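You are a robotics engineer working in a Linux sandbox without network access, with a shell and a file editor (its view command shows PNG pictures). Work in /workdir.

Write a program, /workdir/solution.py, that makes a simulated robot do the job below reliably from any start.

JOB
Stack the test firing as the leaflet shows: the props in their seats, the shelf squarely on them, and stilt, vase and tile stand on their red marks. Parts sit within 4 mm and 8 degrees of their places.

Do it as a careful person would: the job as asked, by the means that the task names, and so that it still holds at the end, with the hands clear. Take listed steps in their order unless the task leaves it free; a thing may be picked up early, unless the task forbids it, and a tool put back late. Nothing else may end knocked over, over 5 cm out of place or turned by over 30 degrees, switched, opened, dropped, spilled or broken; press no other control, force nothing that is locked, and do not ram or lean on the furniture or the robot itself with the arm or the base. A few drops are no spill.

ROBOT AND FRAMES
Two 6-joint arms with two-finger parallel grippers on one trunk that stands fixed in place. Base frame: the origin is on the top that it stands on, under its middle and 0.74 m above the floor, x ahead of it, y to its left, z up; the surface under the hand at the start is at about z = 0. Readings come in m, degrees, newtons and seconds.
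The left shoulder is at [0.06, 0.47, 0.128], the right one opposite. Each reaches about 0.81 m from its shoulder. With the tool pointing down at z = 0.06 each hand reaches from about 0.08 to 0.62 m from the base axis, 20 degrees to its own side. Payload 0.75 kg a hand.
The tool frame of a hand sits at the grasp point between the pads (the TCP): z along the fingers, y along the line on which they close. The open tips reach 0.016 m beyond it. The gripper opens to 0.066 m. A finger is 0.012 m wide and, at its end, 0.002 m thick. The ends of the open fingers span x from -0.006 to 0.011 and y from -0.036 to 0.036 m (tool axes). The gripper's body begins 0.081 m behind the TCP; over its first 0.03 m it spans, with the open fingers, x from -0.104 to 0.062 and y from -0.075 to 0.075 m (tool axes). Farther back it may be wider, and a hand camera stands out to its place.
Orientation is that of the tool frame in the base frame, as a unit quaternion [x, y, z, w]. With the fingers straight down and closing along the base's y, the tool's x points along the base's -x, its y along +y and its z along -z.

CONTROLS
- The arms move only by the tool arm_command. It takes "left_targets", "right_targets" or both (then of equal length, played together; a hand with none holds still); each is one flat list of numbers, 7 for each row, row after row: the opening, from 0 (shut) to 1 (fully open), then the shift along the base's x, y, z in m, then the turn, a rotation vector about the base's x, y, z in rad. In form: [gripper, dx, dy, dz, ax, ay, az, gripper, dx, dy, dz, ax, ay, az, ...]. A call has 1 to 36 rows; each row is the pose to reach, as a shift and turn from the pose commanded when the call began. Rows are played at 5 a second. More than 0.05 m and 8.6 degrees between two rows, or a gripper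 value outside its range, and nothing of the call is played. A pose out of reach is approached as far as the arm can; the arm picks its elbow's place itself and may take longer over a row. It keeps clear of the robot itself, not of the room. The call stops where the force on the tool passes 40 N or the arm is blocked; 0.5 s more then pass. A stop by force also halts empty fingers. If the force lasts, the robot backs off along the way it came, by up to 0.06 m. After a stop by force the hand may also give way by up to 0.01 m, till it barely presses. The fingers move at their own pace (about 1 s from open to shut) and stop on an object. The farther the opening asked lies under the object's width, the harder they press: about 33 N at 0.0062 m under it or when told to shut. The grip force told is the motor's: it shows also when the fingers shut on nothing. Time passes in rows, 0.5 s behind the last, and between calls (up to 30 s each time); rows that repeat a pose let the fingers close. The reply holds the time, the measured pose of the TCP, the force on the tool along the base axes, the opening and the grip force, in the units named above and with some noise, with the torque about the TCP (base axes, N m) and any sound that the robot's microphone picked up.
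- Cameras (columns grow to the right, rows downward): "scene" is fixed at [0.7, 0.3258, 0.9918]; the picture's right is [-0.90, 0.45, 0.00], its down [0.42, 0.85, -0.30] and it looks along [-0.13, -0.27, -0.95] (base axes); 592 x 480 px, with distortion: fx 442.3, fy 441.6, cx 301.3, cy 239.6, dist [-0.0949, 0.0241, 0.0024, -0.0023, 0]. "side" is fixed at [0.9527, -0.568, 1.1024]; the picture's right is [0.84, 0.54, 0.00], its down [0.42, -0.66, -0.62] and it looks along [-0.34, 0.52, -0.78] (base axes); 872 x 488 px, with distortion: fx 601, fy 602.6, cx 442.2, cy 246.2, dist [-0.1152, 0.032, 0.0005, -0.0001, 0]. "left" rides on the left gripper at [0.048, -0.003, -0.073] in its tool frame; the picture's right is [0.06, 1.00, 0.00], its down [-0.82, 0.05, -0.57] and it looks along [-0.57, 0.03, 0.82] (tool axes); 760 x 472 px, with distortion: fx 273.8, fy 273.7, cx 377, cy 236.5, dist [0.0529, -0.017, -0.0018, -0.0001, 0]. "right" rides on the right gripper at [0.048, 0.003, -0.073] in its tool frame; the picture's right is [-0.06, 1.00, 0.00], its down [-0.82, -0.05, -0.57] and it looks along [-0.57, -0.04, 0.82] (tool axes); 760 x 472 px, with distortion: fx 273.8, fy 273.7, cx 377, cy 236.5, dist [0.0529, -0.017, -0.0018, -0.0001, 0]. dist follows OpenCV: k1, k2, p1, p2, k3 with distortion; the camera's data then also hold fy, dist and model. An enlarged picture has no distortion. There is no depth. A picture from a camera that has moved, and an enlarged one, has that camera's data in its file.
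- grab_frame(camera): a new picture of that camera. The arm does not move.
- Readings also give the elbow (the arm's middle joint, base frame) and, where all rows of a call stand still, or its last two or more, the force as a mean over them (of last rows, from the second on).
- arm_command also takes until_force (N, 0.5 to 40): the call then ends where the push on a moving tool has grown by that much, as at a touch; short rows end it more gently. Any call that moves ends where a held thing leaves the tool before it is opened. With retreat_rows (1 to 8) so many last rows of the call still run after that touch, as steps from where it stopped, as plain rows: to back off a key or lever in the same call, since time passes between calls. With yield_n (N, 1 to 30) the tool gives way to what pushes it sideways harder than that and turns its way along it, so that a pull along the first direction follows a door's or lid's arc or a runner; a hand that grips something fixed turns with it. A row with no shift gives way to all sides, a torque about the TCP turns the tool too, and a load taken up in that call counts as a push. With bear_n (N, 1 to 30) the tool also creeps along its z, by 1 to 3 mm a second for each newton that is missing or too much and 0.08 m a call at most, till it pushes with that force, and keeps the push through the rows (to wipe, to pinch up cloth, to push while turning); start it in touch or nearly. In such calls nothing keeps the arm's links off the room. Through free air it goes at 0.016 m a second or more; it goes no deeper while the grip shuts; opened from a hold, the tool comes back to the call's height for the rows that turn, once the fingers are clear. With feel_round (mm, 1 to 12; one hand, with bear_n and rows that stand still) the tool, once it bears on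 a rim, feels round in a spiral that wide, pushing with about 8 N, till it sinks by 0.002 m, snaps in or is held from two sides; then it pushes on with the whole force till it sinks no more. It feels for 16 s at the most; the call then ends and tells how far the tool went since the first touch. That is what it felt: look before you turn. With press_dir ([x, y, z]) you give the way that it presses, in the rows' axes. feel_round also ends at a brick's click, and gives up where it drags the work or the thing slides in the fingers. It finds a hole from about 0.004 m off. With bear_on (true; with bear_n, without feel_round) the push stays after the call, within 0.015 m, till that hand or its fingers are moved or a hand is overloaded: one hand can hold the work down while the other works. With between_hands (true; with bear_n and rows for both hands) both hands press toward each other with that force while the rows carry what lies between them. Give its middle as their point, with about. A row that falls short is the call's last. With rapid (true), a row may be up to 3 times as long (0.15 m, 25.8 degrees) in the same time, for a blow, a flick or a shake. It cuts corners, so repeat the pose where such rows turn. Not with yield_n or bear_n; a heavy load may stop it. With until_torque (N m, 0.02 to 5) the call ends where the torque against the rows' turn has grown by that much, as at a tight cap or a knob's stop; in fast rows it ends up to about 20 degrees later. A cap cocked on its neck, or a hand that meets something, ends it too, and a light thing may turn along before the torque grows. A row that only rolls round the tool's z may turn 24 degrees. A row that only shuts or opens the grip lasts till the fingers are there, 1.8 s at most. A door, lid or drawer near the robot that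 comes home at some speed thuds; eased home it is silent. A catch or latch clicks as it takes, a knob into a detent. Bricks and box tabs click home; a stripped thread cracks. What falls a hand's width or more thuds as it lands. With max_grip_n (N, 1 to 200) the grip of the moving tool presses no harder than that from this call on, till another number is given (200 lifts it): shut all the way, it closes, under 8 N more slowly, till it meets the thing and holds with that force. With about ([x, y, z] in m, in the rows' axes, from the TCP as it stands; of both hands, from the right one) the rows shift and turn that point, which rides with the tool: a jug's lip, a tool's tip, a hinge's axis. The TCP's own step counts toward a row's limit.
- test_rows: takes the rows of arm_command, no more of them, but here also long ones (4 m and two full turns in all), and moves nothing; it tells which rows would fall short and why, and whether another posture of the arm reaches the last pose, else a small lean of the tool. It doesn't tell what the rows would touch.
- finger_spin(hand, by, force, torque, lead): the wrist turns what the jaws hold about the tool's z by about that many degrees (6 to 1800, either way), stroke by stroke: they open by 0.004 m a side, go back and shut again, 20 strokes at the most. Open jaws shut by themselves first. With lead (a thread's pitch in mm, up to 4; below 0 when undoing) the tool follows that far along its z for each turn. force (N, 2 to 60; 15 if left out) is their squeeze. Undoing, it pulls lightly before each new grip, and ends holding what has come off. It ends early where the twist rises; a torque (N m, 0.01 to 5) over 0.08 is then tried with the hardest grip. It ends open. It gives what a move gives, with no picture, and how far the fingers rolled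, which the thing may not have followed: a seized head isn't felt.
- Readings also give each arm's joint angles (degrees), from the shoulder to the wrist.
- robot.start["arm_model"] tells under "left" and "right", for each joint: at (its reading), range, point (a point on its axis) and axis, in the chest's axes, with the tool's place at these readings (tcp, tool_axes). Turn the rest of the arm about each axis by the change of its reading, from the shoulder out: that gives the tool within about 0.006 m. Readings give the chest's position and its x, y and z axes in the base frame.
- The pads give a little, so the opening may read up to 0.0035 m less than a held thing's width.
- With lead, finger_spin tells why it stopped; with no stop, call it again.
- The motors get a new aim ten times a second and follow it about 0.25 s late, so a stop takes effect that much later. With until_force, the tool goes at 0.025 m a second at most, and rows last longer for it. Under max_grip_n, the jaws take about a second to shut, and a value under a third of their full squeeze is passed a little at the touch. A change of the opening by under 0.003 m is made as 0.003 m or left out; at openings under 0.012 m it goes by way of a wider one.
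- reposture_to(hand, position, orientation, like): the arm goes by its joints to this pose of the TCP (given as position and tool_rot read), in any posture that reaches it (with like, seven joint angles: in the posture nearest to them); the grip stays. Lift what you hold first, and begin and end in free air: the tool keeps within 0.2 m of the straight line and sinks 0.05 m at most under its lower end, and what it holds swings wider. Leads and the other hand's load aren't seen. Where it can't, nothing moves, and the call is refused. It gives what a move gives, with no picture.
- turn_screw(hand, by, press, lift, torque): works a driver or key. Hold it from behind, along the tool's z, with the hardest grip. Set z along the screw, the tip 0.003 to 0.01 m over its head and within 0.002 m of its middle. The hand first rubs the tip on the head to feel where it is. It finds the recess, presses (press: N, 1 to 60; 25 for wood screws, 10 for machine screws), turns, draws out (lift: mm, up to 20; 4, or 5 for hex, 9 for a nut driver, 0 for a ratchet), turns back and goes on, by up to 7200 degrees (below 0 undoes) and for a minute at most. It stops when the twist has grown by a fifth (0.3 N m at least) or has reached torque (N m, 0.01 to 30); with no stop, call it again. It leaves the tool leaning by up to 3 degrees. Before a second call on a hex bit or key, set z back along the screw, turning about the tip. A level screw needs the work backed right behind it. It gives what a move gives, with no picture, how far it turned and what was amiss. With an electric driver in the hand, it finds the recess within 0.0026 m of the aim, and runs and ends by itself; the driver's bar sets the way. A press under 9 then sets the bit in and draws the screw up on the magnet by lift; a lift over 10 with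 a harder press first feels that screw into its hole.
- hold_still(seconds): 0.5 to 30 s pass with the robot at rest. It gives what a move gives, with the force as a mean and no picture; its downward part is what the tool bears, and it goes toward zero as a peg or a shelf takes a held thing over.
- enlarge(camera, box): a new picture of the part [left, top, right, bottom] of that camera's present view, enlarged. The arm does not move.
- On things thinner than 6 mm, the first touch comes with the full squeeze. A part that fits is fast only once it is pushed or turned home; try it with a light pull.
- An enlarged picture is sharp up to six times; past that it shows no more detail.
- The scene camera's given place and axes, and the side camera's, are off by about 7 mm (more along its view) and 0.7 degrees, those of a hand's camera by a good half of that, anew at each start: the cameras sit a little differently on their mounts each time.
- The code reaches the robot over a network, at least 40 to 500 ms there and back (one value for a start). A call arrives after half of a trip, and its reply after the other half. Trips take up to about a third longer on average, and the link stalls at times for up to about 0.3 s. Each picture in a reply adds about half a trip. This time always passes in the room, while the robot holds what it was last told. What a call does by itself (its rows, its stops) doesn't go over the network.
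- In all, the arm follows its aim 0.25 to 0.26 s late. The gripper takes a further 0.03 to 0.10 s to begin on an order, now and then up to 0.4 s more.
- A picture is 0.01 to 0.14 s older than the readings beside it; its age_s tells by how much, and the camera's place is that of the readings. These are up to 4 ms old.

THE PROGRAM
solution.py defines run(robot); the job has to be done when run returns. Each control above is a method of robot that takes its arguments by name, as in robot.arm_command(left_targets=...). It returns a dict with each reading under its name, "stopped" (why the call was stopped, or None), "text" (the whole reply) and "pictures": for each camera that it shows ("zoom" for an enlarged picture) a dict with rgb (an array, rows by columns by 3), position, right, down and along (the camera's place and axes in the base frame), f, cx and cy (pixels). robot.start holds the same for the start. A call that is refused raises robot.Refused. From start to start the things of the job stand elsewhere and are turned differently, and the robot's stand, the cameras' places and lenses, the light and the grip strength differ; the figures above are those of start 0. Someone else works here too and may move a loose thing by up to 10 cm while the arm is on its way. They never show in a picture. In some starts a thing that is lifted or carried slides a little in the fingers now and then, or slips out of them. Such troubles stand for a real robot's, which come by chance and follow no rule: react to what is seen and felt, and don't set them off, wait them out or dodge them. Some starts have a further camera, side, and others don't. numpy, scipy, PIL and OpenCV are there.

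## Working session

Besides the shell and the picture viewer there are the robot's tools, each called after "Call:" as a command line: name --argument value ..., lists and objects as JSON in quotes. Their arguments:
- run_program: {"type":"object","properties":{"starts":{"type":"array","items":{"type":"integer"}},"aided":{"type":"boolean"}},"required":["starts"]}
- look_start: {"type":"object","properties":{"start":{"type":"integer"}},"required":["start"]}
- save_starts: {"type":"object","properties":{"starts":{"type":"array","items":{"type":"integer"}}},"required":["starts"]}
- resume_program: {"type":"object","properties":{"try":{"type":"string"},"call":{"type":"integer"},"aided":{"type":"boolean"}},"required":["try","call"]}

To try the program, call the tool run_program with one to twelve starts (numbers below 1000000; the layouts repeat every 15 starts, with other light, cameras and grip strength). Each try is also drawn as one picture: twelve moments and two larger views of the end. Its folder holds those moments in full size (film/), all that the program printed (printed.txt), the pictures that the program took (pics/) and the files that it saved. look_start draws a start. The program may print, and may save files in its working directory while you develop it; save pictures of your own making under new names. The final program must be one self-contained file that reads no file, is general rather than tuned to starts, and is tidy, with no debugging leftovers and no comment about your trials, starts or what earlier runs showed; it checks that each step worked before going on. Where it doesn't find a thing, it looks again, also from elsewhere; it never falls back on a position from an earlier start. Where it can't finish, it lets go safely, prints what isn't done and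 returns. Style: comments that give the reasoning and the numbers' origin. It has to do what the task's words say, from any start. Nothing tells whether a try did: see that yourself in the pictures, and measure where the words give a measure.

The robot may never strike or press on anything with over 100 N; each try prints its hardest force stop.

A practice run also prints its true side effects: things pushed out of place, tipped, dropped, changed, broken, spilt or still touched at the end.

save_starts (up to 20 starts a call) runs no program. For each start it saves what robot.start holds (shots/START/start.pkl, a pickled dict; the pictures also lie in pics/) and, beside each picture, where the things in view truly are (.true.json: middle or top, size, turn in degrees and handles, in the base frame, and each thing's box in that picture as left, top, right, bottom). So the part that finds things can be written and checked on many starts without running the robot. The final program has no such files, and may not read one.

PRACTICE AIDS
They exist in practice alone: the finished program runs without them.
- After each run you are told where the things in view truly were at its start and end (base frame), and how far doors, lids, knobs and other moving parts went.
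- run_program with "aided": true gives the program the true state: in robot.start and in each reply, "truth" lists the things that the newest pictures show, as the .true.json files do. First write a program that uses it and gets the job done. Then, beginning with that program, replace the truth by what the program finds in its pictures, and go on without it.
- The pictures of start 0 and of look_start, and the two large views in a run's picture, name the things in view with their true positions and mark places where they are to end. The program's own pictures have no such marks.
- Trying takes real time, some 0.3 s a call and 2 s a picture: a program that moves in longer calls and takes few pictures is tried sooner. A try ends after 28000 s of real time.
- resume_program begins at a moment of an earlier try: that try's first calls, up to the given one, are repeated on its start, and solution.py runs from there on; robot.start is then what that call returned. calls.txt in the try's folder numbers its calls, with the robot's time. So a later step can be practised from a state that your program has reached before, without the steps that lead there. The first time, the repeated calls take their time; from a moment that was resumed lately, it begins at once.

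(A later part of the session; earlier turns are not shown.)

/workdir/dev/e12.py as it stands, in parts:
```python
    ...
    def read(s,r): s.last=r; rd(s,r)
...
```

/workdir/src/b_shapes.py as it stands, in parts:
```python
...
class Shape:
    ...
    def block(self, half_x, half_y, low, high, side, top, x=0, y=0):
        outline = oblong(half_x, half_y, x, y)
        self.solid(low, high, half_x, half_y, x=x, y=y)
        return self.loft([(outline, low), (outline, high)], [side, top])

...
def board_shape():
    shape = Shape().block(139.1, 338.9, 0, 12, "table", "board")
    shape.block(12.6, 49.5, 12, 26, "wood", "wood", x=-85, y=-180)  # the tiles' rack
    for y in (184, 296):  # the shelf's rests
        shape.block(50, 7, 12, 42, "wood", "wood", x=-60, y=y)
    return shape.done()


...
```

```bash
cd /workdir && cat src/f_plan.py src/g_scene.py src/h_job.py
```

```text
# ---------------------------------------------------------------------------
# Planning: which hand takes a part, and how, so that both ends of its trip are
# within reach and leave room for the hand.
# ---------------------------------------------------------------------------
STAND_OFF = 35 * MM  # from here on the fingers go straight in, steered by the camera
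HOVER = 22 * MM  # and from this height a part goes straight down
LONGEST_SPAN = FULL_REACH - 11 * MM  # leaves the elbow some 20 degrees of bend
TILTS = np.arange(-30, 71, 10)
# For each part: the point between the pads (mm), the hand's headings (degrees)
# and the part's width there. Props and tiles hang from above their middles; the
# shelf is taken by the bar between its two finger holes.
TILE_GRIPS = [((0, y, 37), [90], 7) for y in (-4, 0, 4)] + [((0, 0, 38), [0], 26)]
GRIPS = {
    "stilt": [((0, 0, 8), range(0, 120, 15), 42)],
    "bowl": [((0, 0, 25), [0], 57)],
    "prop": [((0, 0, 44), [0], 25)],
    "shelf": [((0, 0, 6), [0, 180], 24)],
    "vase": [((0, 0, 21), [0], 52.6)],
    "stand": [((0, y, 11), [90], 25.8) for y in (-24, -12, 0, 12, 24)],
    "blue tile": TILE_GRIPS,
    "green tile": TILE_GRIPS,
}
Grip = collections.namedtuple("Grip", "T width opening cost")
Trip = collections.namedtuple("Trip", "cost thing hand grip take put")


def grips_on(thing):
    for point, headings, width in GRIPS[thing.name]:
        for heading, tilt in itertools.product(headings, TILTS):
            R = hand_axes(heading * DEG, tilt * DEG)
            # A steep hand sees its target from above, and a grip over the middle
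            # of a part is not twisted by its weight.
            cost = (tilt / 45) ** 2 + (point[1] / 25) ** 2
            yield Grip(pose(np.array(point) * MM - R @ PAD, R), width * MM,
                       min((width + 18) * MM, FULL_OPENING), cost)


def alike_turns(shape):
    """The turns about the vertical that leave a shape as it was."""
    return [pose(R=rot_z(a)) for a in np.arange(0, 2 * np.pi - 1e-6, shape.period or 10 * DEG)]


def backed(tool, by):
    return tool @ pose((0, 0, -by))


def strain(hand, tools):
    """What the poses cost the arm: infinite out of its reach, high near its limits."""
    span = max(hand.span(T) for T in tools)
    if span > LONGEST_SPAN:
        return np.inf
    joints = np.array([hand.joints_for(T) for T in tools])
    spare = min((joints - JOINT_LOW).min(), (JOINT_HIGH - joints).min())
    if spare < 0:
        return np.inf
    return max(1 - (LONGEST_SPAN - span) / (25 * MM), 0) ** 2 + max(1 - spare / (10 * DEG), 0) ** 2


def best_turn(hand, thing, at, grip, others):
    """(cost, turn) of the best way to hold a thing that stands at a pose."""
    there = thing.moved_to(at)
    options = []
    for spin in alike_turns(thing.shape):
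        tool = at @ spin @ grip.T
        tools = [tool, backed(tool, STAND_OFF), shifted(tool, HOVER * UP)]
        options.append((strain(hand, tools), spin, tools))
    best = (np.inf, None)
    for cost, spin, tools in sorted(options, key=lambda option: option[0]):
        if cost >= best[0]:
            break
        joints = [hand.joints_for(T) for T in tools]
        gap = min(hand.gap(q, grip.opening, others) for q in joints)
        if gap > 1 * MM and hand.gap(joints[0], grip.opening, [there]) > 1 * MM:
            sight = np.linspace((tools[0] @ hand.mount)[:3, 3], at[:3, 3] + 12 * MM * UP, 12)
            hidden = clearance(sight[:-3], 0, others, 8 * MM) < 8 * MM
            cost += 3 * max(1 - gap / (10 * MM), 0) ** 2 + 2 * hidden
            best = min(best, (cost, spin), key=lambda option: option[0])
    return best


def best_trip(hands, thing, start, goal, others):
    """The cheapest way for one hand to carry a thing from start to goal, if any."""
    best = Trip(np.inf, *[None] * 5)
    for grip in sorted(grips_on(thing), key=lambda grip: grip.cost):
        for hand in hands:
            cost, spins = grip.cost, []
            for at in (goal, start):
                if cost < best.cost:
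                    more, spin = best_turn(hand, thing, at, grip, others)
                    cost += more
                    spins.append(spin)
            if cost < best.cost:
                best = Trip(cost, thing, hand, grip, *spins[::-1])
    return best


def free_spots(thing, others):
    """Upright poses on the board and the slab that leave room round the thing."""
    reach = norm(thing.shape.points[:, :2]).max()
    spots = []
    for base in (other for other in others if other.name in ("board", "slab")):
        top = 12 * MM if base.name == "board" else 30 * MM
        half = base.shape.high[:2] - reach - 10 * MM
        for x, y in itertools.product(*(np.arange(-h, h, 15 * MM) for h in half)):
            if base.name == "slab" and norm(np.array(SEATS)[:, :2] * MM - (x, y)).min() < reach + 20 * MM:
                continue
            T = base.T @ pose((x, y, top))
            above = apply(T, [(0, 0, reach + 21 * MM)])
            if clearance(apply(T, at_height(circle(reach + 15 * MM, n=12), 4 * MM)), 0, others) > 0 \
                    and clearance(above, reach, others) > 20 * MM:
                spots.append(T)
    return spots


def best_relay(hands, thing, goal, others):
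    """(cost, first trip, spot) for putting a thing down on its way, to take it anew."""
    def farthest(spot):
        return max(norm(spot[:2, 3] - hand.shoulder[:2]) for hand in hands)

    best = (np.inf, None, None)
    for spot in sorted(free_spots(thing, others), key=farthest)[:24:3]:
        first = best_trip(hands, thing, thing.T, spot, others)
        if first.cost < best[0]:
            cost = first.cost + best_trip(hands, thing, spot, goal, others).cost
            best = min(best, (cost, first, spot), key=lambda option: option[0])
    return best


class Bench:
    def __init__(self, robot):
        self.robot, self.things = robot, []

    @property
    def watched(self):
        return [thing for thing in self.things if thing.name != "table"]

    def named(self, name):
        return [thing for thing in self.things if thing.name == name]

    def besides(self, thing):
        return [other for other in self.things if other is not thing]


# ---------------------------------------------------------------------------
# The job.
# ---------------------------------------------------------------------------
# A part, what bears it, its place there, and the depth of its recess in mm.
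Step = collections.namedtuple("Step", "name bearer place depth")
# The seat that lies across the bowl from the props is filled first, while the
# other two still leave room for the hand; the same goes for the farther slot.
STEPS = [Step("stilt", "slab", STILT_MARK, 0),
         Step("bowl", "stilt", BOWL_REST, 0),
         *[Step("prop", "slab", SEATS[k], 4) for k in (2, 0, 1)],
         Step("shelf", "slab", SHELF_REST, 0),
         Step("vase", "shelf", VASE_MARK, 0),
         Step("stand", "shelf", STAND_MARK, 0),
         *[Step(name, "stand", SLOTS[name], 13) for name in ("green tile", "blue tile")]]
LET_GO = doubt(2, 1.5, 2.5, 2.5)
RELAY_COST = 1.0


class Job:
    def __init__(self, robot):
        self.robot, self.bench = robot, Bench(robot)
        self.hands = [Hand(robot, name, self.bench) for name in ("left", "right")]

    def goal(self, step):
        bearer = self.bench.named(step.bearer)[0]
        return bearer.T @ pose(np.array(step.place) * MM)

    def begin(self):
        for hand in self.hands:
            hand.follow(hand.leg(hand.q, hand.home))
            hand.settle_aim()
            hand.find_mount()
        self.bench.survey()
        for hand in self.hands:
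            self.get_bearings(hand)

    def get_bearings(self, hand):
        """Before a hand comes near anything, it learns its errors from well above."""
        board = self.bench.named("board")[0]
        x, y = board.p[0], hand.shoulder[1] / 2
        for place, tilt in (((x, y * 1.3, 0.21), -10), ((x + 0.04, y * 0.9, 0.17), 0)):
            hand.travel(hand.joints_for(pose(place, hand_axes(0, tilt * DEG))))
            hand.look()
        hand.travel(hand.home)

    def take(self, trip):
        hand, thing, grip = trip.hand, trip.thing, trip.grip

        def target(back):
            return backed(thing.T @ trip.take @ grip.T, back)

        def look():
            hand.look()
            if not thing.in_sight:
                raise Trouble(f"the {thing.name} is not where it was")

        hand.set_fingers(grip.opening)
        hand.travel(hand.joints_for(target(STAND_OFF)))
        look()
        hand.close_in(target(STAND_OFF), 3 * MM)
        hand.close_in(target(12 * MM), 2 * MM)
        look()
        hand.close_in(target(0), 1.2 * MM)
        hand.set_fingers(0)
        # The pads give, so a held thing reads up to 3.5 mm under its width.
        if not -5 * MM < hand.width - grip.width < 3 * MM:
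            raise Trouble(f"the fingers missed the {thing.name}")
        # It still stands level, which fixes its pose in the fingers best.
        look()
        hand.hold(thing)
        hand.slide(shifted(hand.tool, HOVER * UP), free=False)
        look()

    def put(self, trip, goal, depth):
        hand, thing = trip.hand, trip.thing

        def target(height):
            return shifted(goal(), height * UP) @ inv(hand.grasp)

        def height():
            return thing.p[2] - goal()[2, 3]

        def sink(aim, enough):
            """Go down toward a height; tell whether the thing got low enough."""
            for more in (0, 1.5 * MM):
                hand.slide(target(aim - more), pace=4 * MM, free=False)
                if height() < enough:
                    return True
            return False

        hand.travel(hand.joints_for(target(HOVER)))
        hand.look()
        for _ in range(12):
            hand.close_in(target(depth + 5 * MM), 2 * MM, hand.grasp)
            hand.look()
            hand.close_in(target(depth + 5 * MM), 1 * MM, hand.grasp)
            if not depth:
                sink(-2.5 * MM, 1 * MM)
                break
            if sink(depth - 4 * MM, depth - 2 * MM) and sink(-1.5 * MM, 1.5 * MM):
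                break
        else:
            raise Trouble(f"the {thing.name} does not go in")
        hand.look()
        hand.set_fingers(trip.grip.opening)
        hand.hold(None)
        thing.doubt = LET_GO
        hand.slide(backed(hand.tool, STAND_OFF), free=False)
        hand.look()
        thing.doubt = STANDING

    def carry(self, trip, goal, depth):
        for hand in self.hands:
            if hand is not trip.hand and norm(hand.q - hand.home) > 0.1:
                hand.travel(hand.home)
        self.take(trip)
        self.put(trip, lambda: goal() @ trip.put @ inv(trip.take), depth)

    def do(self, step):
        things = [t for t in self.bench.named(step.name) if t not in self.placed]
        trips = [best_trip(self.hands, t, t.T, self.goal(step), self.bench.besides(t))
                 for t in things]
        trip = min(trips, key=lambda trip: trip.cost)
        if step.name == "prop" and trip.cost > RELAY_COST:
            thing = min(things, key=lambda thing: norm(thing.p - self.goal(step)[:3, 3]))
            cost, first, spot = best_relay(self.hands, thing, self.goal(step), self.bench.besides(thing))
            if cost + RELAY_COST < trip.cost:
                self.carry(first, lambda: spot, 0)
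                return self.do(step)
        self.carry(trip, lambda: self.goal(step), step.depth * MM)
        self.placed.append(trip.thing)

    def run(self):
        self.placed = []
        self.begin()
        for step in STEPS:
            self.do(step)
        for hand in self.hands:
            hand.travel(hand.home)


def run(robot):
    Job(robot).run()
```

```bash
cd /workdir && cat dev/ld.py dev/util.py dev/aid.py dev/trace.py dev/truth.py dev/mk.sh dev/tr.sh dev/show.py dev/t19.py dev/t10.py
```

```text
import sys,pickle,time,json,glob,os
sys.path.insert(0,'/workdir/dev')
from util import *
for f in sorted(glob.glob('/workdir/src/*.py')): exec(compile(open(f).read(),f,'exec'))
np.set_printoptions(precision=2,suppress=True,linewidth=170)
U=np.r_[[MM]*3,[DEG]*3]
def true_world(dy=0):
    P=[('table',(.455,.09,0)),('board',(.455,.09,0)),('slab',(.435,.09,.012)),('shelf',(.4,.325,.042)),('prop',(.54,-.205,.012)),('prop',(.528,-.143,.012)),('prop',(.54,-.081,.012)),('stilt',(.54,.25,.012)),('bowl',(.54,.345,.012)),('vase',(.385,-.2,.012)),('stand',(.457,-.11,.012)),('blue tile',(.37,-.06,.017)),('green tile',(.37,-.12,.017))]
    return [Thing(n,pose(np.add(p,(0,dy,0))) if n!='table' else pose()) for n,p in P]
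def overlay(view,camera,scale=1):
    im=cv2.resize(view.picture.rgb,None,fx=scale,fy=scale,interpolation=cv2.INTER_CUBIC)
    _,px,n=view.place(camera); m=view.misses(camera) if hasattr(view,'found') else np.zeros(len(px))
    w=getattr(view,'weight',np.ones(len(px)))
    for p,mm,ww,nn in zip(px,m,w,n):
        c=(0,255,0) if abs(mm)<1.3 and ww>0.1 else ((255,0,0) if ww>0.1 else (0,120,255))
        q=((p+0.5)*scale-0.5)
        cv2.circle(im,tuple((q*16).astype(int)),14,c,-1,cv2.LINE_AA,4)
    return im
def tool_of(r,h): return pose(r[h+'_position'],Rotation.from_quat(r[h+'_tool_rot']).as_matrix())
def log(run): return {e['name']:e for e in pickle.load(open(f'/workdir/runs/{run}/log.pkl','rb'))}
exec(open('/workdir/dev/truth.py').read())
_start=pickle.load(open('/workdir/shots/3/start.pkl','rb'))
def looks(run): return pickle.load(open(glob.glob(f'/workdir/runs/{run}*/looks.pkl')[0],'rb'))
def pic_of(st): return {**st['pic'],'rgb':cv2.imdecode(st['pic']['rgb'],1)[...,::-1].copy()}
def rebuild(st):
    class R:
        start=_start
        def grab_frame(camera): return {'pictures':{camera:pic_of(st)}}
    b=Bench(R); b.things=[Thing(n,T.copy(),d,None,r) for n,T,d,r in st['things']]
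    h=Hand(R,st['hand'],b); h.error,h.error_cov,h.q,h.width,h.mount,h.grasp=st['error'].copy(),st['cov'].copy(),st['q'],st['width'],st['mount'],st['grasp']
    h.gripped=st.get('gripped',h.grasp)
    h.held=next((t for t in b.things if t.rides),None)
    return h
import cv2, numpy as np, pickle
def sheet(ims,n,out,scale=1):
    H=max(i.shape[0] for i in ims);W=max(i.shape[1] for i in ims)
    ims=[cv2.copyMakeBorder(i,0,H-i.shape[0],0,W-i.shape[1],0) for i in ims]
    while len(ims)%n: ims.append(np.zeros_like(ims[0]))
    im=np.vstack([np.hstack(ims[i:i+n]) for i in range(0,len(ims),n)])
    if scale!=1: im=cv2.resize(im,None,fx=scale,fy=scale,interpolation=cv2.INTER_AREA)
    cv2.imwrite(out,im[...,::-1])
def gamma(im,g): return (255*(im/255.)**g).astype(np.uint8)
def plot(series,W=800,H=260,title='',ylim=None,pts=False):
    im=np.full((H,W,3),255,np.uint8); cols=[(200,0,0),(0,0,220),(0,150,0),(200,120,0),(150,0,150),(0,150,150),(0,0,0)]
    X=np.concatenate([np.ravel(s[0]) for s in series]);Y=np.concatenate([np.ravel(s[1]) for s in series])
    x0,x1=X.min(),X.max(); y0,y1=ylim or (Y.min(),Y.max())
    f=lambda x,y:np.c_[45+(np.array(x)-x0)/(x1-x0+1e-12)*(W-55),H-20-(np.array(y)-y0)/(y1-y0+1e-12)*(H-40)].round().astype(np.int32)
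    for y in np.linspace(y0,y1,5):
        a=f([x0,x1],[y,y]); cv2.line(im,tuple(a[0]),tuple(a[1]),(220,220,220)); cv2.putText(im,f'{y:.3g}',(0,a[0,1]),0,0.4,(0,0,0))
    for x in np.linspace(x0,x1,6):
        a=f([x],[y0]); cv2.putText(im,f'{x:.3g}',(a[0,0]-15,H-4),0,0.4,(0,0,0))
    for k,(x,y) in enumerate(series):
        P=f(x,y)
        if not pts: cv2.polylines(im,[P],False,cols[k%7],1,cv2.LINE_AA)
        for p in P: cv2.circle(im,tuple(p),2 if pts else 1,cols[k%7],-1)
    cv2.putText(im,title,(60,14),0,0.5,(0,0,0)); return im
def _survey(b): b.things[:]=truth_things(b.robot.start)
Bench.survey=_survey
# development only: tracing
import traceback,zlib,sys
LOG=[]; OUT=open('trace.txt','w')
def say(*a): print(*a,file=OUT,flush=True)
class Spy:
    def __init__(s,r): s.r=r; s.start=r.start; s.Refused=r.Refused; s.last=r.start; s.n=0; s.t=0; s.truth=None
    def watch(s):
        old=s.__dict__.setdefault('old',{})
        for n in {t['name'] for t in s.truth}:
            now=[t for t in s.truth if t['name']==n]; seen=old.setdefault(n,[])
            for t in now:
                c=np.array(t['centre'])
                if not seen or min(norm(c-x) for x in seen)>0.003:
                    if seen and not (FOCUS[0] and FOCUS[0].rides and NAMES[n]==FOCUS[0].name.split()[-1]): say(f"  TRUE-MOVE {n} {c} yaw {t['yaw']} tilt {t['tilt']} t {s.t:.0f}")
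                    seen.append(c)
    def __getattr__(s,k):
        f=getattr(s.r,k)
        def g(**kw):
            s.last=f(**kw); s.n+=1; s.t=s.last.get('time',s.t)
            if 'left_wrist_force' in s.last: s.read=s.last
            if s.last.get('truth'): s.truth=truth_list(s.last); s.watch()
            if s.last.get('stopped'): say('STOPPED',s.last['text'][:300])
            return s.last
        return g
def true_of(spy,thing):
    ts=[t for t in spy.truth or [] if NAMES[t['name']]==thing.name.split()[-1]]
    if not ts: return ''
    t=min(ts,key=lambda t:norm(t['centre']-thing.middle))
    return f"est-true {(thing.middle-t['centre'])/MM} yaw {wrap(yaw_of(thing.T)-(t['yaw']-90)*DEG,thing.shape.period or 1e-9)/DEG:.1f} tilt {t['tilt']}"
_look=Hand.look
def look(h,*a,**k):
    st=dict(n=h.robot.n+1,hand=h.name,error=h.error.copy(),cov=h.error_cov.copy(),q=h.q.copy(),width=h.width,mount=h.mount,grasp=h.grasp,gripped=h.gripped,things=[(t.name,t.T.copy(),t.doubt,t.rides) for t in h.bench.things])
    before=h.tool; g0=h.grasp; t0=time.process_time(); fit=None
    try:
        fit=_look(h,*a,**k); return fit
    finally:
        pic=dict(h.robot.last['pictures'][h.name]); pic['rgb']=cv2.imencode('.jpg',pic['rgb'][...,::-1],[1,93])[1]; st['pic']=pic; st['truth']=h.robot.truth; LOG.append(st)
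        f=h.held or FOCUS[0]
        say(f"  look#{len(LOG)-1} t{h.robot.t:.0f} {h.name[0]} sh {fit.share if fit else 0:.2f} corr {step_between(before,h.tool)/U} cpu {time.process_time()-t0:.1f}",
            f"| {f.name} {f.points} {f.share:.2f} p {f.p/MM} lean {lean_of(f.T)/DEG:.1f} {true_of(h.robot,f)}" if f else '', f"dg {step_between(g0,h.grasp)/U}" if h.held else '',
            'LOW '+' '.join(f'{t.name}:{t.points}:{t.share:.2f}' for t in h.bench.watched if t.points>=20 and t.share<0.45) if any(t.points>=20 and t.share<0.45 for t in h.bench.watched) else '')
Hand.look=look; FOCUS=[None]
def traced(cls,name,text):
    f=getattr(cls,name)
    def g(s,*a,**k):
        pre=text(s,*a,**k)
        if isinstance(pre,str): say(pre)
        r=f(s,*a,**k)
        if callable(pre): say(pre())
        return r
    setattr(cls,name,g)
def force(h): return np.array(h.robot.read[h.name+'_wrist_force'])
traced(Hand,'slide',lambda h,T,*a,**k:(lambda d=step_between(h.tool,T)/U,g=h.grasp if h.held else pose():f"  slide {d[:3].round(1)} miss {(step_between(T@g,h.tool@g)/U).round(1)} Fz {force(h)[2]}"))
traced(Hand,'travel',lambda h,q,*a,**k:(lambda:f"  travel {h.name} {q/DEG} miss {step_between(h.forward(q),h.told)/U} w {h.width/MM:.1f} F {force(h)}"))
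traced(Hand,'set_fingers',lambda h,w:(lambda T=h.told:f"  fingers {w/MM:.0f} -> {h.width/MM:.1f} moved {step_between(T,h.told)/U} F {force(h)}"))
def _c(j,trip,*a,**k):
    thing=FOCUS[0]=trip.thing
    return f"CARRY {thing.name} {trip.hand.name} cost {trip.cost:.1f} tilt {np.degrees(np.arctan2(-trip.grip.T[2,0],-trip.grip.T[2,2])):.0f} w {trip.grip.width/MM:.0f} call {j.robot.n} t {j.robot.t:.0f}"
traced(Job,'carry',_c)
traced(Job,'put',lambda j,*a,**k:f' PUT call {j.robot.n}')
_run=run
def run(robot):
    spy=Spy(robot); t0=time.time()
    try: _run(spy)
    except Exception: traceback.print_exc(limit=-4,file=sys.stdout)
    finally:
        pickle.dump(LOG,open('looks.pkl','wb')); print(f'looks {len(LOG)} real {time.time()-t0:.0f} cpu {time.process_time():.0f}')
import pickle,time
np.set_printoptions(precision=2,suppress=True,linewidth=170)
U=np.r_[[MM]*3,[DEG]*3]
NAMES={'kiln prop':'prop','crown stilt':'stilt','glazed tea bowl':'bowl','slotted kiln shelf':'shelf','glazed bud vase':'vase','tile stand':'stand','dipped test tile':'tile','test firing leaflet':'leaflet','kiln floor slab':'slab','kiln ware board':'board'}
def truth_list(r):
    t=r.get('truth'); return t['things'] if isinstance(t,dict) else t
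def truth_things(r):
    W=[Thing('table',pose())]; tiles=['blue tile','green tile']
    for t in sorted(truth_list(r),key=lambda t:-t['centre'][1]):
        n=NAMES[t['name']]; T=pose((*t['centre'][:2],t['foot_top_z'][0]),rot_z((t['yaw']-90)*DEG))
        if n=='tile': n=tiles.pop(0)
        if n=='leaflet': T=T@pose((0.0965,0,0),LEAFLET_SLANT)
        W.append(Thing(n,T,None if n in('leaflet','slab','board') else STANDING))
    return W
#!/bin/bash
# mk.sh extra files...: solution.py = src + extras
cd /workdir; cat src/*.py "$@" > solution.py; python -c "import ast;ast.parse(open('/workdir/solution.py').read())"
#!/bin/bash
# tr.sh RUN_start from-pattern [count]
awk -v p="$2" '$0~p{f=1} f' /workdir/runs/$1/trace.txt | head -${3:-40} | sed -E 's/ cpu [0-9.]+//; s/corr \[[^]]*\]//; s/ p \[[^]]*\]//; s/  +/ /g; s/\[ /[/g' | cut -c1-${4:-190}
exec(open('/workdir/dev/ld.py').read())
L=looks(sys.argv[1]); ims=[]; crop=os.environ.get('CROP')
for k in map(int,sys.argv[2:]):
    h=rebuild(L[k])
    try:
        f=h.look(); sc=2 if crop else 1; f.picture.rgb=gamma(f.picture.rgb,0.75); im=overlay(f.edges,f.camera,sc)
        if crop: a,b,c,d=[int(x)*2 for x in crop.split(',')]; im=np.ascontiguousarray(im[b:d,a:c])
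    except Trouble as e: im=pic_of(L[k])['rgb']; print(e)
    cv2.putText(im,str(k),(5,20),0,0.7,(255,255,0),2); ims.append(im)
sheet(ims,int(os.environ.get('N',3 if crop else 2)),'/workdir/v/a.png')
# signed misses per model edge, with all things at their true places
exec(open('/workdir/dev/ld.py').read())
L=looks(sys.argv[1]); name=sys.argv[2]; acc=collections.defaultdict(list)
for k in eval(sys.argv[3]):
    st=L[k]; h=rebuild(st)
    try: f=h.look()
    except Trouble: continue
    W=h.bench.things
    for t in W:
        ts=[x for x in st['truth'] if NAMES[x['name']]==t.name.split()[-1]]
        if ts and not t.rides and t.name not in('leaflet','board'):
            x=min(ts,key=lambda x:norm(x['centre']-t.middle))
            if norm(x['centre']-t.middle)<0.006: t.T=pose(t.p,rot_z(yaw_of(t.T))); t.T=shifted(t.T,(x['centre']-t.middle)); t.doubt=doubt(.3,.05,.05,.5) if t.doubt is not None else None
    things=W+h.fingers(h.tool); trusted=[t for t in h.bench.watched if t.name not in(name,'leaflet')]
    g=Fit(f.picture,f.camera,np.diag(doubt(3,3,1,1)**2),things,trusted,NEAR)
    if np.sqrt(np.diag(g.camera_cov))[:3].max()>1.0*MM: continue
    tw=list(g.seen.values()); B=[t for t in tw if t.name==name]
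    e=Edges(f.picture,g.camera,tw,B); e.search(g.camera,6); m=e.misses(g.camera); pts,px,n=e.place(g.camera)
    pull=np.c_[n,-(n*pts[:,:2]).sum(1)/pts[:,2]]*f.picture.f[0]/pts[:,2:]@g.camera[:3,:3].T
    for i in np.flatnonzero(e.weight>0.4):
        ax=np.abs(e.along[i]).argmax(); key=tuple('*' if j==ax else float(round(e.local[i,j]/MM,1)) for j in range(3))
        acc[key].append((*(pull[i]*MM),m[i]))
for key,v in sorted(acc.items(),key=str):
    v=np.array(v)
    if len(v)<12: continue
    j=[j for j in range(2) if key[j]!='*']
    j=j[np.argmax([np.abs(v[:,i]).mean() for i in j])]; ok=np.abs(v[:,j])>0.3
    if ok.sum()>6: print(key,len(v),'xy'[j],'off %.2f'%np.median(v[ok,3]/v[ok,j]),'px %.2f'%np.median(np.abs(v[:,3])))
exec(open('/workdir/dev/ld.py').read())
class R: start=_start
class B: pass
LF=pickle.load(open('/workdir/dev/leaflets.pkl','rb'))
def leaflet(cx,cy,yaw): return Thing('leaflet',pose((cx,cy,0),rot_z(yaw*DEG))@pose((0.0965,0,0),LEAFLET_SLANT))
hands=[Hand(R,n,B) for n in('left','right')]
def show(tr,t,start,goal,others):
    s=''
    for at,sp in ((start,tr.take),(goal,tr.put)):
        T=at@sp@tr.grip.T; q=tr.hand.joints_for(T)
        s+=f' | hd {np.degrees(np.arctan2(-T[0,1],T[1,1])):.0f} sp {tr.hand.span(T):.3f} gap {tr.hand.gap(q,tr.grip.opening,others)/MM:.0f}'
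    print(t.name,tr.hand.name,round(tr.cost,1),'tilt',round(np.degrees(np.arctan2(-tr.grip.T[2,0],-tr.grip.T[2,2]))),'w',round(tr.grip.width/MM),s)
for st in map(int,sys.argv[1:]):
    W=true_world(-0.1*(st==10))+[leaflet(*LF[st])]; N={t.name:t for t in W}; props=[t for t in W if t.name=='prop']
    print('---',st)
    for t,b,o in [(N['stilt'],'slab',STILT_MARK),(N['bowl'],'stilt',BOWL_REST),(props[2],'slab',SEATS[2]),(props[1],'slab',SEATS[0]),(props[0],'slab',SEATS[1]),(N['shelf'],'slab',SHELF_REST),(N['vase'],'shelf',VASE_MARK),(N['stand'],'shelf',STAND_MARK),(N['green tile'],'stand',SLOTS['green tile']),(N['blue tile'],'stand',SLOTS['blue tile'])]:
        goal=N[b].T@pose(np.array(o)*MM); t0=time.process_time()
        others=[x for x in W if x is not t]
        tr=best_trip(hands,t,t.T,goal,others)
        if tr.hand: show(tr,t,t.T,goal,others)
        else: print(t.name,'NONE',round(time.process_time()-t0,1))
        if t.name=='prop' and tr.cost>1:
            c,first,spot=best_relay(hands,t,goal,others); print('  relay',round(c,1),spot[:3,3],round(time.process_time()-t0,1))
            show(first,t,t.T,spot,others); show(best_trip(hands,t,spot,goal,others),t,spot,goal,others)
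        t.T=goal
```

```bash
cd /workdir && cat dev/e13.py dev/t20.py; ls runs; ls start0/pics
```

```text
import pickle
def run(robot):
    rng=np.random.default_rng(1); LOG=[]
    arms={n:Arm(robot,n) for n in('left','right')}
    def jmove(a,T):
        q1=a.inverse(T); q0=a.q; d=step_between(a.told,T)
        n=int(np.ceil(1.6*max(norm(d[:3])/0.03,np.abs(q1-q0).sum()/(8*DEG))))+2
        a.follow([q0+(q1-q0)*f for f in eased(n)])
    for n,a in arms.items():
        jmove(a,pose((0.33,-a.side*0.55,0.24),hand_axes(0,0))); a.settle_aim()
    a=arms['left']
    def go(T,mode):
        start=a.told; st=step_between(start,T); qt=a.inverse(T)
        n={'S1':5,'S2':5,'S3':1,'S4':1,'S6':5,'S7':1}[mode]
        lead,last,aims=np.zeros(6),a.q,[]
        for f in eased(n):
            q=a.inverse(nudged(start,st*f))
            lead,last=np.clip(lead+(q-last)/(0.05*DEG),-1,1),q
            if mode in('S6','S7'): lead=np.clip((qt-a.q)/(0.3*DEG),-1,1)
            aims.append(a.forward(a.resting_aim(q)+lead*a.give[:,1]))
        q0=a.q
        a.play(aims+[aims[-1]]*2+[a.forward(a.resting_aim(qt))]*(mode in('S1','S4')))
        return dict(q0=q0,q=a.q,qt=qt,lead=lead)
    for span,z in ((0.535,0.17),(0.565,0.17),(0.585,0.07)):
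        R=hand_axes(-70*DEG,30*DEG)
        w=z-HAND_LENGTH*R[2,2]-a.shoulder[2]; r=np.sqrt(span**2-w*w)
        T0=pose(a.shoulder+(r*np.cos(-40*DEG),r*np.sin(-40*DEG),w)+HAND_LENGTH*R[:,2],R)
        T0=shifted(T0,UP*max(0,0.13-z)); print(T0[:3,3],a.inverse(T0)/DEG,norm(a.to_wrist(T0)))
        for k in range(4):
            jmove(a,shifted(T0,np.array([-0.03,0.01,0.03]))); jmove(a,T0)
        for k in range(10):
            for mode in ('S1','S2','S3','S4','S6','S7'):
                LOG.append(dict(tag=(span,mode,'up'),**go(shifted(T0,9*MM*UP),mode)))
                LOG.append(dict(tag=(span,mode,'down'),**go(T0,mode)))
    pickle.dump(LOG,open('log.pkl','wb'))
exec(open('/workdir/dev/ld.py').read())
L=pickle.load(open(sorted(glob.glob('/workdir/runs/*/log.pkl'))[-1],'rb'))
class R: start=_start
a=Arm(R,'left'); M=rot_z(-40*DEG)
for t in sorted(set(l['tag'] for l in L),key=lambda t:(t[0],t[2],t[1])):
    S=[l for l in L if l['tag']==t]
    c=np.array([step_between(a.forward(l['qt']),a.forward(l['q']))[:3]@M for l in S])/MM
    print(t,'mean',c.mean(0),'sd',c.std(0),'lat rms %.2f'%np.sqrt((c[:,:2]**2).sum(1).mean()),'dq',(np.mean([l['qt']-l['q0'] for l in S],0)/DEG)[1:3])
002_start1
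003_start7
004_start7
005_start7
006_start7
007_start3
007_start7
008_start3
008_start7
009_start7
010_start4
010_start6
010_start7
011_start0
011_start1
011_start10
011_start11
011_start12
011_start13
011_start14
011_start2
011_start3
011_start5
011_start8
011_start9
012_start3
012_start7
013_start14
013_start8
014_start14
015_start1
015_start14
016_start14
017_start14
018_start14
019_start0
020_start0
021_start0
022_start0
023_start0
024_start0
025_start0
025_start10
025_start14
026_start0
000_left.json
000_left.png
000_right.json
000_right.png
000_scene.json
000_scene.png
000_side.json
000_side.png
```

View /workdir/start0/pics/000_scene.png

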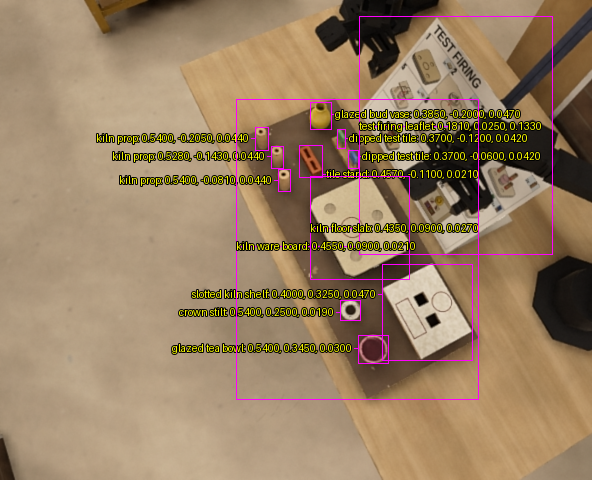

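```bash
cd /workdir && dev/tr.sh 025_start14 "CARRY" 30 170; cat runs/025_start14/printed.txt | tail -12; python dev/t10.py 14 8 1
```

```text
CARRY stilt left cost 3.7 tilt -10 w 42 call 16 t 52
 fingers 60 -> 60.0 moved [0.4 0.3 0.3 -0. -0. 0.11] F [-1.5 0. -0.3]
 travel left [18.96 45.71 50.64 11.51 90.45 67.11] miss [-0.79 0.92 -0.59 -0.15 -0. -0.09] w 60.0 F [-1. -0.2 -0.7]
 look#4 t63 l sh 0.70 | stilt 166 0.84 lean 0.0 est-true [-0.01 0.28 0. ] yaw -0.1 tilt 0 LOW shelf:186:0.30
 slide [-2.9 -3.4 -21.3] miss [-0.1 -0.6 -0.2 0.1 0.2 0. ] Fz -0.5
 look#5 t65 l sh 0.78 | stilt 194 0.82 lean 0.0 est-true [0.1 0.35 -0. ] yaw 0.2 tilt 0 LOW shelf:131:0.44
 slide [-1.3 -1. -11.7] miss [-0.5 0.2 0.4 0.1 0.4 -0.1] Fz -1.0
 fingers 0 -> 41.2 moved [0.9 -0.5 0.4 -0.16 -0.2 0.03] F [-2.6 0.6 -0.2]
 look#6 t70 l sh 0.66 | stilt 214 0.69 lean 0.0 est-true [0.71 1.14 0. ] yaw 0.5 tilt 0 LOW shelf:73:0.00
 slide [0. 0. 22.] miss [0.7 -0.8 -6.3 -0. 0.2 -0.1] Fz -0.6
 look#7 t72 l sh 0.71 | stilt 215 0.66 lean 0.2 est-true [0.35 0.11 0.16] yaw 0.3 tilt 1 dg [-0.01 -0. 0. 0.01 -0.14 -0.04] 
 PUT call 26
Traceback (most recent call last):
  File "solution.py", line 1359, in g
    r=f(s,*a,**k)
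  File "solution.py", line 1243, in put
    hand.travel(hand.joints_for(target(HOVER)))
    ~~~~~~~~~~~^^^^^^^^^^^^^^^^^^^^^^^^^^^^^^^^
  File "solution.py", line 1359, in g
    r=f(s,*a,**k)
  File "solution.py", line 979, in travel
    raise Trouble(f"the {self.name} arm finds no clear way")
<run_path>.Trouble: the left arm finds no clear way
looks 8 real 32 cpu 7
--- 14
stilt left 3.7 tilt -10 w 42  | hd 90 sp 0.522 gap 2 | hd 90 sp 0.536 gap 2
bowl left 0.0 tilt -10 w 57  | hd -0 sp 0.547 gap 19 | hd 100 sp 0.539 gap 12
prop NONE 0.2
  relay 0.4 [0.41 0.04 0.04] 3.2
prop right 0.3 tilt 20 w 25  | hd 40 sp 0.563 gap 15 | hd 60 sp 0.572 gap 30
prop left 0.1 tilt -10 w 25  | hd 150 sp 0.540 gap 9 | hd 50 sp 0.552 gap 16
prop right 0.4 tilt 30 w 25  | hd -0 sp 0.503 gap 17 | hd 60 sp 0.563 gap 11
prop right 0.4 tilt 30 w 25  | hd -0 sp 0.474 gap 30 | hd 50 sp 0.564 gap 12
shelf left 0.0 tilt 10 w 24  | hd -0 sp 0.362 gap 19 | hd -0 sp 0.544 gap 10
vase right 0.8 tilt 40 w 53  | hd -0 sp 0.338 gap 13 | hd 40 sp 0.556 gap 14
stand right 4.4 tilt 50 w 26  | hd 90 sp 0.440 gap 4 | hd 90 sp 0.584 gap 4
green tile right 4.5 tilt 70 w 7  | hd 90 sp 0.344 gap 15 | hd 90 sp 0.569 gap 15
blue tile right 1.8 tilt 60 w 7  | hd 90 sp 0.387 gap 21 | hd 90 sp 0.566 gap 17
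--- 8
stilt left 2.9 tilt 0 w 42  | hd -60 sp 0.540 gap 3 | hd 180 sp 0.560 gap 3
bowl left 0.0 tilt -10 w 57  | hd -0 sp 0.547 gap 19 | hd 70 sp 0.555 gap 16
prop NONE 0.2
  relay 0.4 [0.38 0.01 0.04] 3.3
prop right 0.2 tilt -20 w 25  | hd -120 sp 0.562 gap 17 | hd 180 sp 0.562 gap 30
prop left 0.2 tilt -20 w 25  | hd 90 sp 0.521 gap 11 | hd 50 sp 0.554 gap 28
prop right 0.4 tilt 30 w 25  | hd -0 sp 0.503 gap 17 | hd 60 sp 0.563 gap 11
prop right 0.4 tilt 30 w 25  | hd -0 sp 0.474 gap 30 | hd 50 sp 0.564 gap 12
shelf left 0.0 tilt 10 w 24  | hd -0 sp 0.362 gap 19 | hd -0 sp 0.544 gap 10
vase right 0.8 tilt 40 w 53  | hd -0 sp 0.338 gap 13 | hd 40 sp 0.556 gap 14
stand right 4.4 tilt 50 w 26  | hd 90 sp 0.440 gap 4 | hd 90 sp 0.584 gap 4
green tile right 4.5 tilt 70 w 7  | hd 90 sp 0.344 gap 15 | hd 90 sp 0.569 gap 15
blue tile right 1.8 tilt 60 w 7  | hd 90 sp 0.387 gap 21 | hd 90 sp 0.566 gap 17
--- 1
stilt left 2.9 tilt 0 w 42  | hd -60 sp 0.540 gap 3 | hd 180 sp 0.560 gap 3
bowl left 0.0 tilt -10 w 57  | hd -0 sp 0.547 gap 19 | hd 70 sp 0.555 gap 22
prop NONE 0.2
  relay 0.2 [0.38 0.01 0.04] 2.4
prop right 0.2 tilt -20 w 25  | hd -120 sp 0.562 gap 17 | hd 180 sp 0.562 gap 22
prop left 0.0 tilt -10 w 25  | hd 90 sp 0.550 gap 13 | hd 50 sp 0.552 gap 28
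prop right 0.4 tilt 30 w 25  | hd -0 sp 0.503 gap 17 | hd 60 sp 0.563 gap 11
prop right 0.4 tilt 30 w 25  | hd -0 sp 0.474 gap 30 | hd 50 sp 0.564 gap 12
shelf left 0.0 tilt 10 w 24  | hd -0 sp 0.362 gap 19 | hd -0 sp 0.544 gap 10
vase right 0.8 tilt 40 w 53  | hd -0 sp 0.338 gap 13 | hd 40 sp 0.556 gap 14
stand right 4.4 tilt 50 w 26  | hd 90 sp 0.440 gap 4 | hd 90 sp 0.584 gap 4
green tile right 4.5 tilt 70 w 7  | hd 90 sp 0.344 gap 15 | hd 90 sp 0.569 gap 15
blue tile right 1.8 tilt 60 w 7  | hd 90 sp 0.387 gap 21 | hd 90 sp 0.566 gap 17
```

```bash
cd /workdir && dev/tr.sh 025_start0 "CARRY green" 48 170
```

```text
CARRY green tile left cost 2.9 tilt 30 w 7 call 247 t 531
 travel right [-17.74 -18.34 107.16 0. 91.18 -17.74] miss [0.1 -0.3 3.3 -0.11 -0.46 -0.11] w 44.1 F [-1.4 0. 0.1]
 fingers 25 -> 24.6 moved [0.2 0.1 -1.2 -0.11 0.11 -0.11] F [-1.7 0.4 -0.5]
 travel left [55.41 46.19 48.31 20.99 61.5 -37.46] miss [0.63 -0.1 -2.31 0.03 0.12 0.04] w 24.6 F [3. -3.4 -0.8]
 look#77 t558 l sh 0.83 | green tile 48 0.88 lean 0.0 est-true [-0.19 -0.71 -0.02] yaw -0.3 tilt 0 
 slide [0.1 -9.7 -14. ] miss [1.8 2. 0.4 0.3 -0. -0.1] Fz -1.6
 slide [-1.8 -2. -0.4] miss [-1.3 0.6 -4.2 0.2 0.3 0.1] Fz -1.0
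 slide [1.3 -0.6 4.2] miss [-0.1 -0.3 0.7 -0.1 -0.1 -0.1] Fz -1.0
 look#78 t563 l sh 0.81 | green tile 55 0.95 lean 0.0 est-true [-0.36 -1.13 -0.02] yaw -0.4 tilt 0 
 slide [0.4 -5.3 -10.1] miss [1. 0.6 4.1 -0.2 -0. -0.2] Fz -1.0
 slide [-1. -0.6 -4.1] miss [1.9 1.8 -1.5 0.3 -0.1 0.2] Fz -1.5
 slide [-1.9 -1.8 1.5] miss [0.3 -0.9 4. -0.3 -0.1 0. ] Fz 0.5
 slide [-0.3 0.9 -4. ] miss [-0.1 0.1 1.3 0.1 0. -0.1] Fz -1.7
 fingers 0 -> 5.7 moved [1. -1.7 3.5 -0.31 -0.21 -0.1 ] F [2.3 -2. 1.7]
 look#79 t572 l sh 0.73 | green tile 48 0.79 lean 0.0 est-true [-0.65 0.17 -0.02] yaw -0.7 tilt 0 
 slide [0. 0. 22.] miss [1.7 -2.6 6. -0.6 -0.4 0.1] Fz 1.0
 look#80 t575 l sh 0.81 | green tile 67 0.88 lean 0.7 est-true [-0.58 0.98 0.1 ] yaw -0.6 tilt 1 dg [0.02 0.21 0.01 -0.25 -0. 0.19] 
 PUT call 265
 travel left [30.58 25.86 64.34 28.91 74.63 -59.97] miss [1.59 -0.15 -4.03 -0. 0.09 0.12] w 5.7 F [7.6 -4.4 1.4]
 look#81 t582 l sh 0.81 | green tile 67 0.85 lean 0.2 est-true [-1.93 2.47 4.25] yaw -0.6 tilt 0 dg [0.01 0.07 -0. -0.03 -0. 0.07] LOW leaflet:31:0.32
 slide [-0.3 -0.7 -4.7] miss [-1. 0.6 -1.1 0.1 0.1 -0. ] Fz 0.8
 look#82 t583 l sh 0.84 | green tile 67 0.82 lean 0.3 est-true [-2.22 2.67 4.89] yaw -0.6 tilt 0 dg [0.01 0.02 -0.01 0.07 -0.01 -0.04] LOW leaflet:29:0.21
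 slide [0.7 -0.6 0.6] miss [0. -0.2 -1. -0.1 0. 0.2] Fz 1.8
 slide [-0. 0.1 -8. ] miss [-1.1 0.7 -0.4 -0. 0.3 0. ] Fz -1.0
 TRUE-MOVE tile stand [0.48 0.09 0.12] yaw 92.0 tilt 0 t 590
 slide [0.8 -0.7 -10.1] miss [0.7 -1.4 4. -0.3 -0.2 0.2] Fz 2.9
 slide [-0.5 1.1 -5.4] miss [1.6 -1.9 5.1 -0.5 -0.3 0.4] Fz 1.0
 slide [-1.3 1.4 16. ] miss [-0.3 0.1 0.1 0.2 0.2 -0.1] Fz 1.7
 look#83 t594 l sh 0.79 | green tile 67 0.81 lean 0.3 est-true [-1.82 3.37 4.88] yaw -0.8 tilt 1 dg [0. 0.07 -0. -0.04 0.01 -0. ] LOW leaflet:27:0.11 stand:96:0.31
 slide [0.3 -0.3 -9.4] miss [0.5 -0.6 4.5 -0.2 -0.2 0.1] Fz 0.8
 slide [-0.4 0.4 -6. ] miss [0.4 0.1 1.3 0. -0.1 0.2] Fz -0.8
 slide [-0.3 -0.1 -10.3] miss [0. -0. 3.4 -0.2 0. 0.2] Fz 0.6
 slide [-0.1 -0.2 -4.9] miss [0.6 -0.3 4.8 -0.2 -0.1 0.2] Fz 1.0
 slide [-0.5 0.1 16.2] miss [-0.4 1. 1. -0. -0. 0.2] Fz -1.4
 look#84 t605 l sh 0.83 | green tile 67 0.84 lean 0.1 est-true [-2.16 3.78 4.88] yaw -0.6 tilt 1 dg [-0. -0.09 -0.01 0.1 -0. 0.11] LOW leaflet:28:0.14
 slide [1.1 -2.8 -1.4] miss [-0.9 1. 3.2 -0.1 -0.1 0.1] Fz -0.4
 slide [1. -1.1 -3.2] miss [-0.8 0.2 2.3 -0.2 -0. -0. ] Fz -2.2
 slide [0.9 -0.4 -2.3] miss [-0.3 -0.2 0.9 -0.1 0.1 0. ] Fz -2.0
 slide [0.2 0.2 -9.9] miss [2.3 -1.9 5.8 -0.6 -0.4 0.1] Fz 4.2
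 slide [-1.9 1.3 -7.2] miss [0.4 -1.3 7.4 -0.6 -0.3 0. ] Fz 2.6
 look#85 t614 l sh 0.84 | green tile 67 0.82 lean 0.6 est-true [-1.75 4.35 4.62] yaw -0.2 tilt 1 dg [0.02 0.04 0. -0.06 -0. 0. ] 
 slide [0.1 -0. 2.9] miss [-1.7 0.2 0.7 0.1 0.1 -0.1] Fz -3.8
 slide [1.7 -0.1 -0.7] miss [0.6 -1. 1. 0. -0. -0.1] Fz -0.5
 slide [-0.6 1. -1. ] miss [1.4 -0.9 -1.9 0. -0.1 0.2] Fz 2.1
 slide [-1.3 1. 1.9] miss [0.7 -0.4 -1.6 0. 0.1 0.2] Fz 2.3
 slide [-0.8 0.5 -7.4] miss [1.4 -1.4 6. -0.4 -0.3 0.1] Fz 4.2
 slide [-1.1 1. -7.5] miss [2. -2.2 7.3 -1. -0.8 0.1] Fz 2.4
 slide [-1.3 1.3 3.3] miss [-0.7 0.3 0.7 0. 0.2 -0. ] Fz -2.4
```

```bash
cd /workdir && mkdir -p bak && cp -r src bak/src_0040 && python - <<'EOF'
import re
def sub(path,a,b):
    s=open(path).read(); assert s.count(a)==1,(path,a,s.count(a)); open(path,'w').write(s.replace(a,b))
sub('src/b_shapes.py','''    for y in (184, 296):  # the shelf's rests
        shape.block(50, 7, 12''','''    for y in (180, 290):  # the shelf's rests
        shape.block(50, 6, 12''')
EOF
python dev/t19.py 025_start0 board "range(0,60)"; python - <<'EOF'
import pickle
s=pickle.load(open('/workdir/shots/3/start.pkl','rb'))
print({k:v for k,v in s['pictures']['left'].items() if k!='rgb'})
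EOF
```

```text
('*', -130.5, 12.0) 66 y off -1.82 px 3.55
('*', -229.5, 26.0) 16 y off -0.84 px 1.41
('*', -338.9, 12.0) 276 y off 0.18 px 0.41
('*', 174.0, 12.0) 271 y off -0.06 px 0.14
('*', 338.9, 12.0) 214 y off -0.04 px 0.41
(-10.0, 174.0, '*') 14 x off -5.13 px 4.99
(-110.0, 174.0, '*') 27 x off -0.09 px 0.17
(-139.1, '*', 12.0) 914 x off -0.18 px 0.34
(-72.4, '*', 12.0) 234 x off -0.11 px 0.20
(-72.4, '*', 26.0) 76 x off 0.43 px 0.81
(-72.4, -229.5, '*') 16 x off 0.26 px 0.50
(-97.6, '*', 26.0) 169 x off -0.50 px 0.86
(139.1, '*', 12.0) 2125 x off -0.27 px 0.45
{'position': array([0.2297, 0.0811, 0.3508]), 'right': array([-0.0537,  0.9983,  0.0205]), 'down': array([0.8232, 0.0327, 0.5668]), 'along': array([ 0.5652,  0.0474, -0.8236]), 'f': 273.8, 'cx': 377.0, 'cy': 236.5, 'fy': 273.7, 'dist': array([ 0.0529, -0.017 , -0.0018, -0.0001,  0.    ]), 'model': 'radial', 'age_s': 0.04}
```

```bash
cd /workdir && grep -n "CARRY\|PUT" -A1 runs/025_start0/trace.txt | grep -v "^--" | cut -c1-60 | sed -n 24,44p; grep -n "look#5[0-9]\|look#6[0-2]" runs/025_start0/trace.txt | sed -E 's/corr \[[^]]*\]//' | cut -c1-170
```

```text
158-  travel right [49.11 44.57 47.33  1.54 60.78 -1.93] mis
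169:CARRY shelf left cost 0.0 tilt 10 w 24 call 169 t 374
170-  travel right [-17.74 -18.34 107.16   0.    91.18 -17.7
182: PUT call 182
183-  travel left [46.98 32.17 60.18 -4.64 81.63 49.79] miss
196:CARRY vase right cost 0.8 tilt 40 w 53 call 195 t 428
197-  travel left [-17.74 -18.34 107.16   0.    91.18 -17.74
211: PUT call 211
212-  travel right [ 62.52  37.97  53.18 -17.21  54.37  27.3
221:CARRY stand right cost 4.7 tilt 50 w 26 call 220 t 482
222-  fingers 44 -> 44.1 moved [-0.5  -0.6  -0.4  -0.19  0.2
234: PUT call 232
235-  travel right [ 42.2   54.55  29.58  41.53  66.56 -57.9
250:CARRY green tile left cost 2.9 tilt 30 w 7 call 247 t 53
251-  travel right [-17.74 -18.34 107.16   0.    91.18 -17.7
267: PUT call 265
268-  travel left [ 30.58  25.86  64.34  28.91  74.63 -59.97
353:CARRY blue tile right cost 2.3 tilt 60 w 7 call 347 t 71
354-  travel left [-17.74 -18.34 107.16   0.    91.18 -17.74
365: PUT call 360
366-  travel right [ 38.51  49.42  38.49  55.35  65.27 -71.4
162:  look#50 t365 r sh 0.86  cpu 0.3 | prop 129 0.83 p [477.1   28.05  45.13] lean 0.3 est-true [ 0.15 -0.09  0.13] yaw 0.0 tilt 0 dg [ 0.05  0.06 -0.08 -0.11  0.01  0.0
165:  look#51 t369 r sh 0.84  cpu 0.3 | prop 111 0.83 p [477.5   28.4   38.09] lean 0.5 est-true [0.26 0.32 0.09] yaw 0.0 tilt 0 dg [-0.03 -0.01  0.08  0.07  0.05 -0.04] 
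168:  look#52 t374 r sh 0.87  cpu 0.2 | prop 86 0.81 p [477.47  28.2   38.03] lean 0.4 est-true [-0.72  0.12  0.02] yaw -0.0 tilt 0  LOW stilt:44:0.05
173:  look#53 t394 l sh 0.98  cpu 0.2 | shelf 315 0.97 p [400.06 324.9   42.02] lean 0.0 est-true [ 0.06 -0.1   0.02] yaw -0.1 tilt 0  
175:  look#54 t396 l sh 0.96  cpu 0.2 | shelf 340 0.93 p [400.21 325.    42.02] lean 0.0 est-true [ 0.2  -0.01  0.02] yaw -0.1 tilt 0  
179:  look#55 t402 l sh 0.93  cpu 0.3 | shelf 308 0.90 p [400.23 325.42  42.02] lean 0.1 est-true [0.23 0.42 0.02] yaw -0.1 tilt 0  
181:  look#56 t405 l sh 0.96  cpu 0.2 | shelf 308 0.95 p [397.   326.67  59.11] lean 0.7 est-true [0.05 0.65 0.11] yaw -0.2 tilt 1 dg [ 0.05  0.09 -0.04  0.13 -0.07  0.1 
184:  look#57 t412 l sh 0.91  cpu 0.2 | shelf 309 0.94 p [431.32  89.3  122.24] lean 1.0 est-true [0.38 0.24 2.24] yaw -0.3 tilt 1 dg [-0.01 -0.01  0.02 -0.01 -0.   -0.01
186:  look#58 t414 l sh 0.90  cpu 0.2 | shelf 308 0.94 p [435.24  91.14 104.36] lean 0.1 est-true [0.23 0.13 2.36] yaw 0.1 tilt 0 dg [-0.01  0.    0.    0.03 -0.07 -0.04]
192:  look#59 t423 l sh 0.91  cpu 0.2 | shelf 308 0.95 p [436.17  89.51 104.36] lean 0.1 est-true [0.17 0.51 2.36] yaw 0.1 tilt 0 dg [ 0.04  0.05 -0.07 -0.49  0.5  -0.02]
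195:  look#60 t428 l sh 0.91  cpu 0.2 | shelf 312 0.97 p [435.64  89.57 104.5 ] lean 0.2 est-true [-0.36  0.55  2.5 ] yaw 0.3 tilt 0  
200:  look#61 t450 r sh 0.80  cpu 0.2 | vase 120 0.71 p [ 385.14 -199.54   11.99] lean 0.0 est-true [ 0.14  0.46 -0.01] yaw -0.0 tilt 0  
203:  look#62 t454 r sh 0.80  cpu 0.1 | vase 127 0.76 p [ 384.86 -199.78   12.  ] lean 0.0 est-true [-0.13  0.22 -0.  ] yaw -0.0 tilt 0  
```

```bash
cd /workdir && python dev/show.py 025_start0 53 57 59 60
```

```text
(no output)
```

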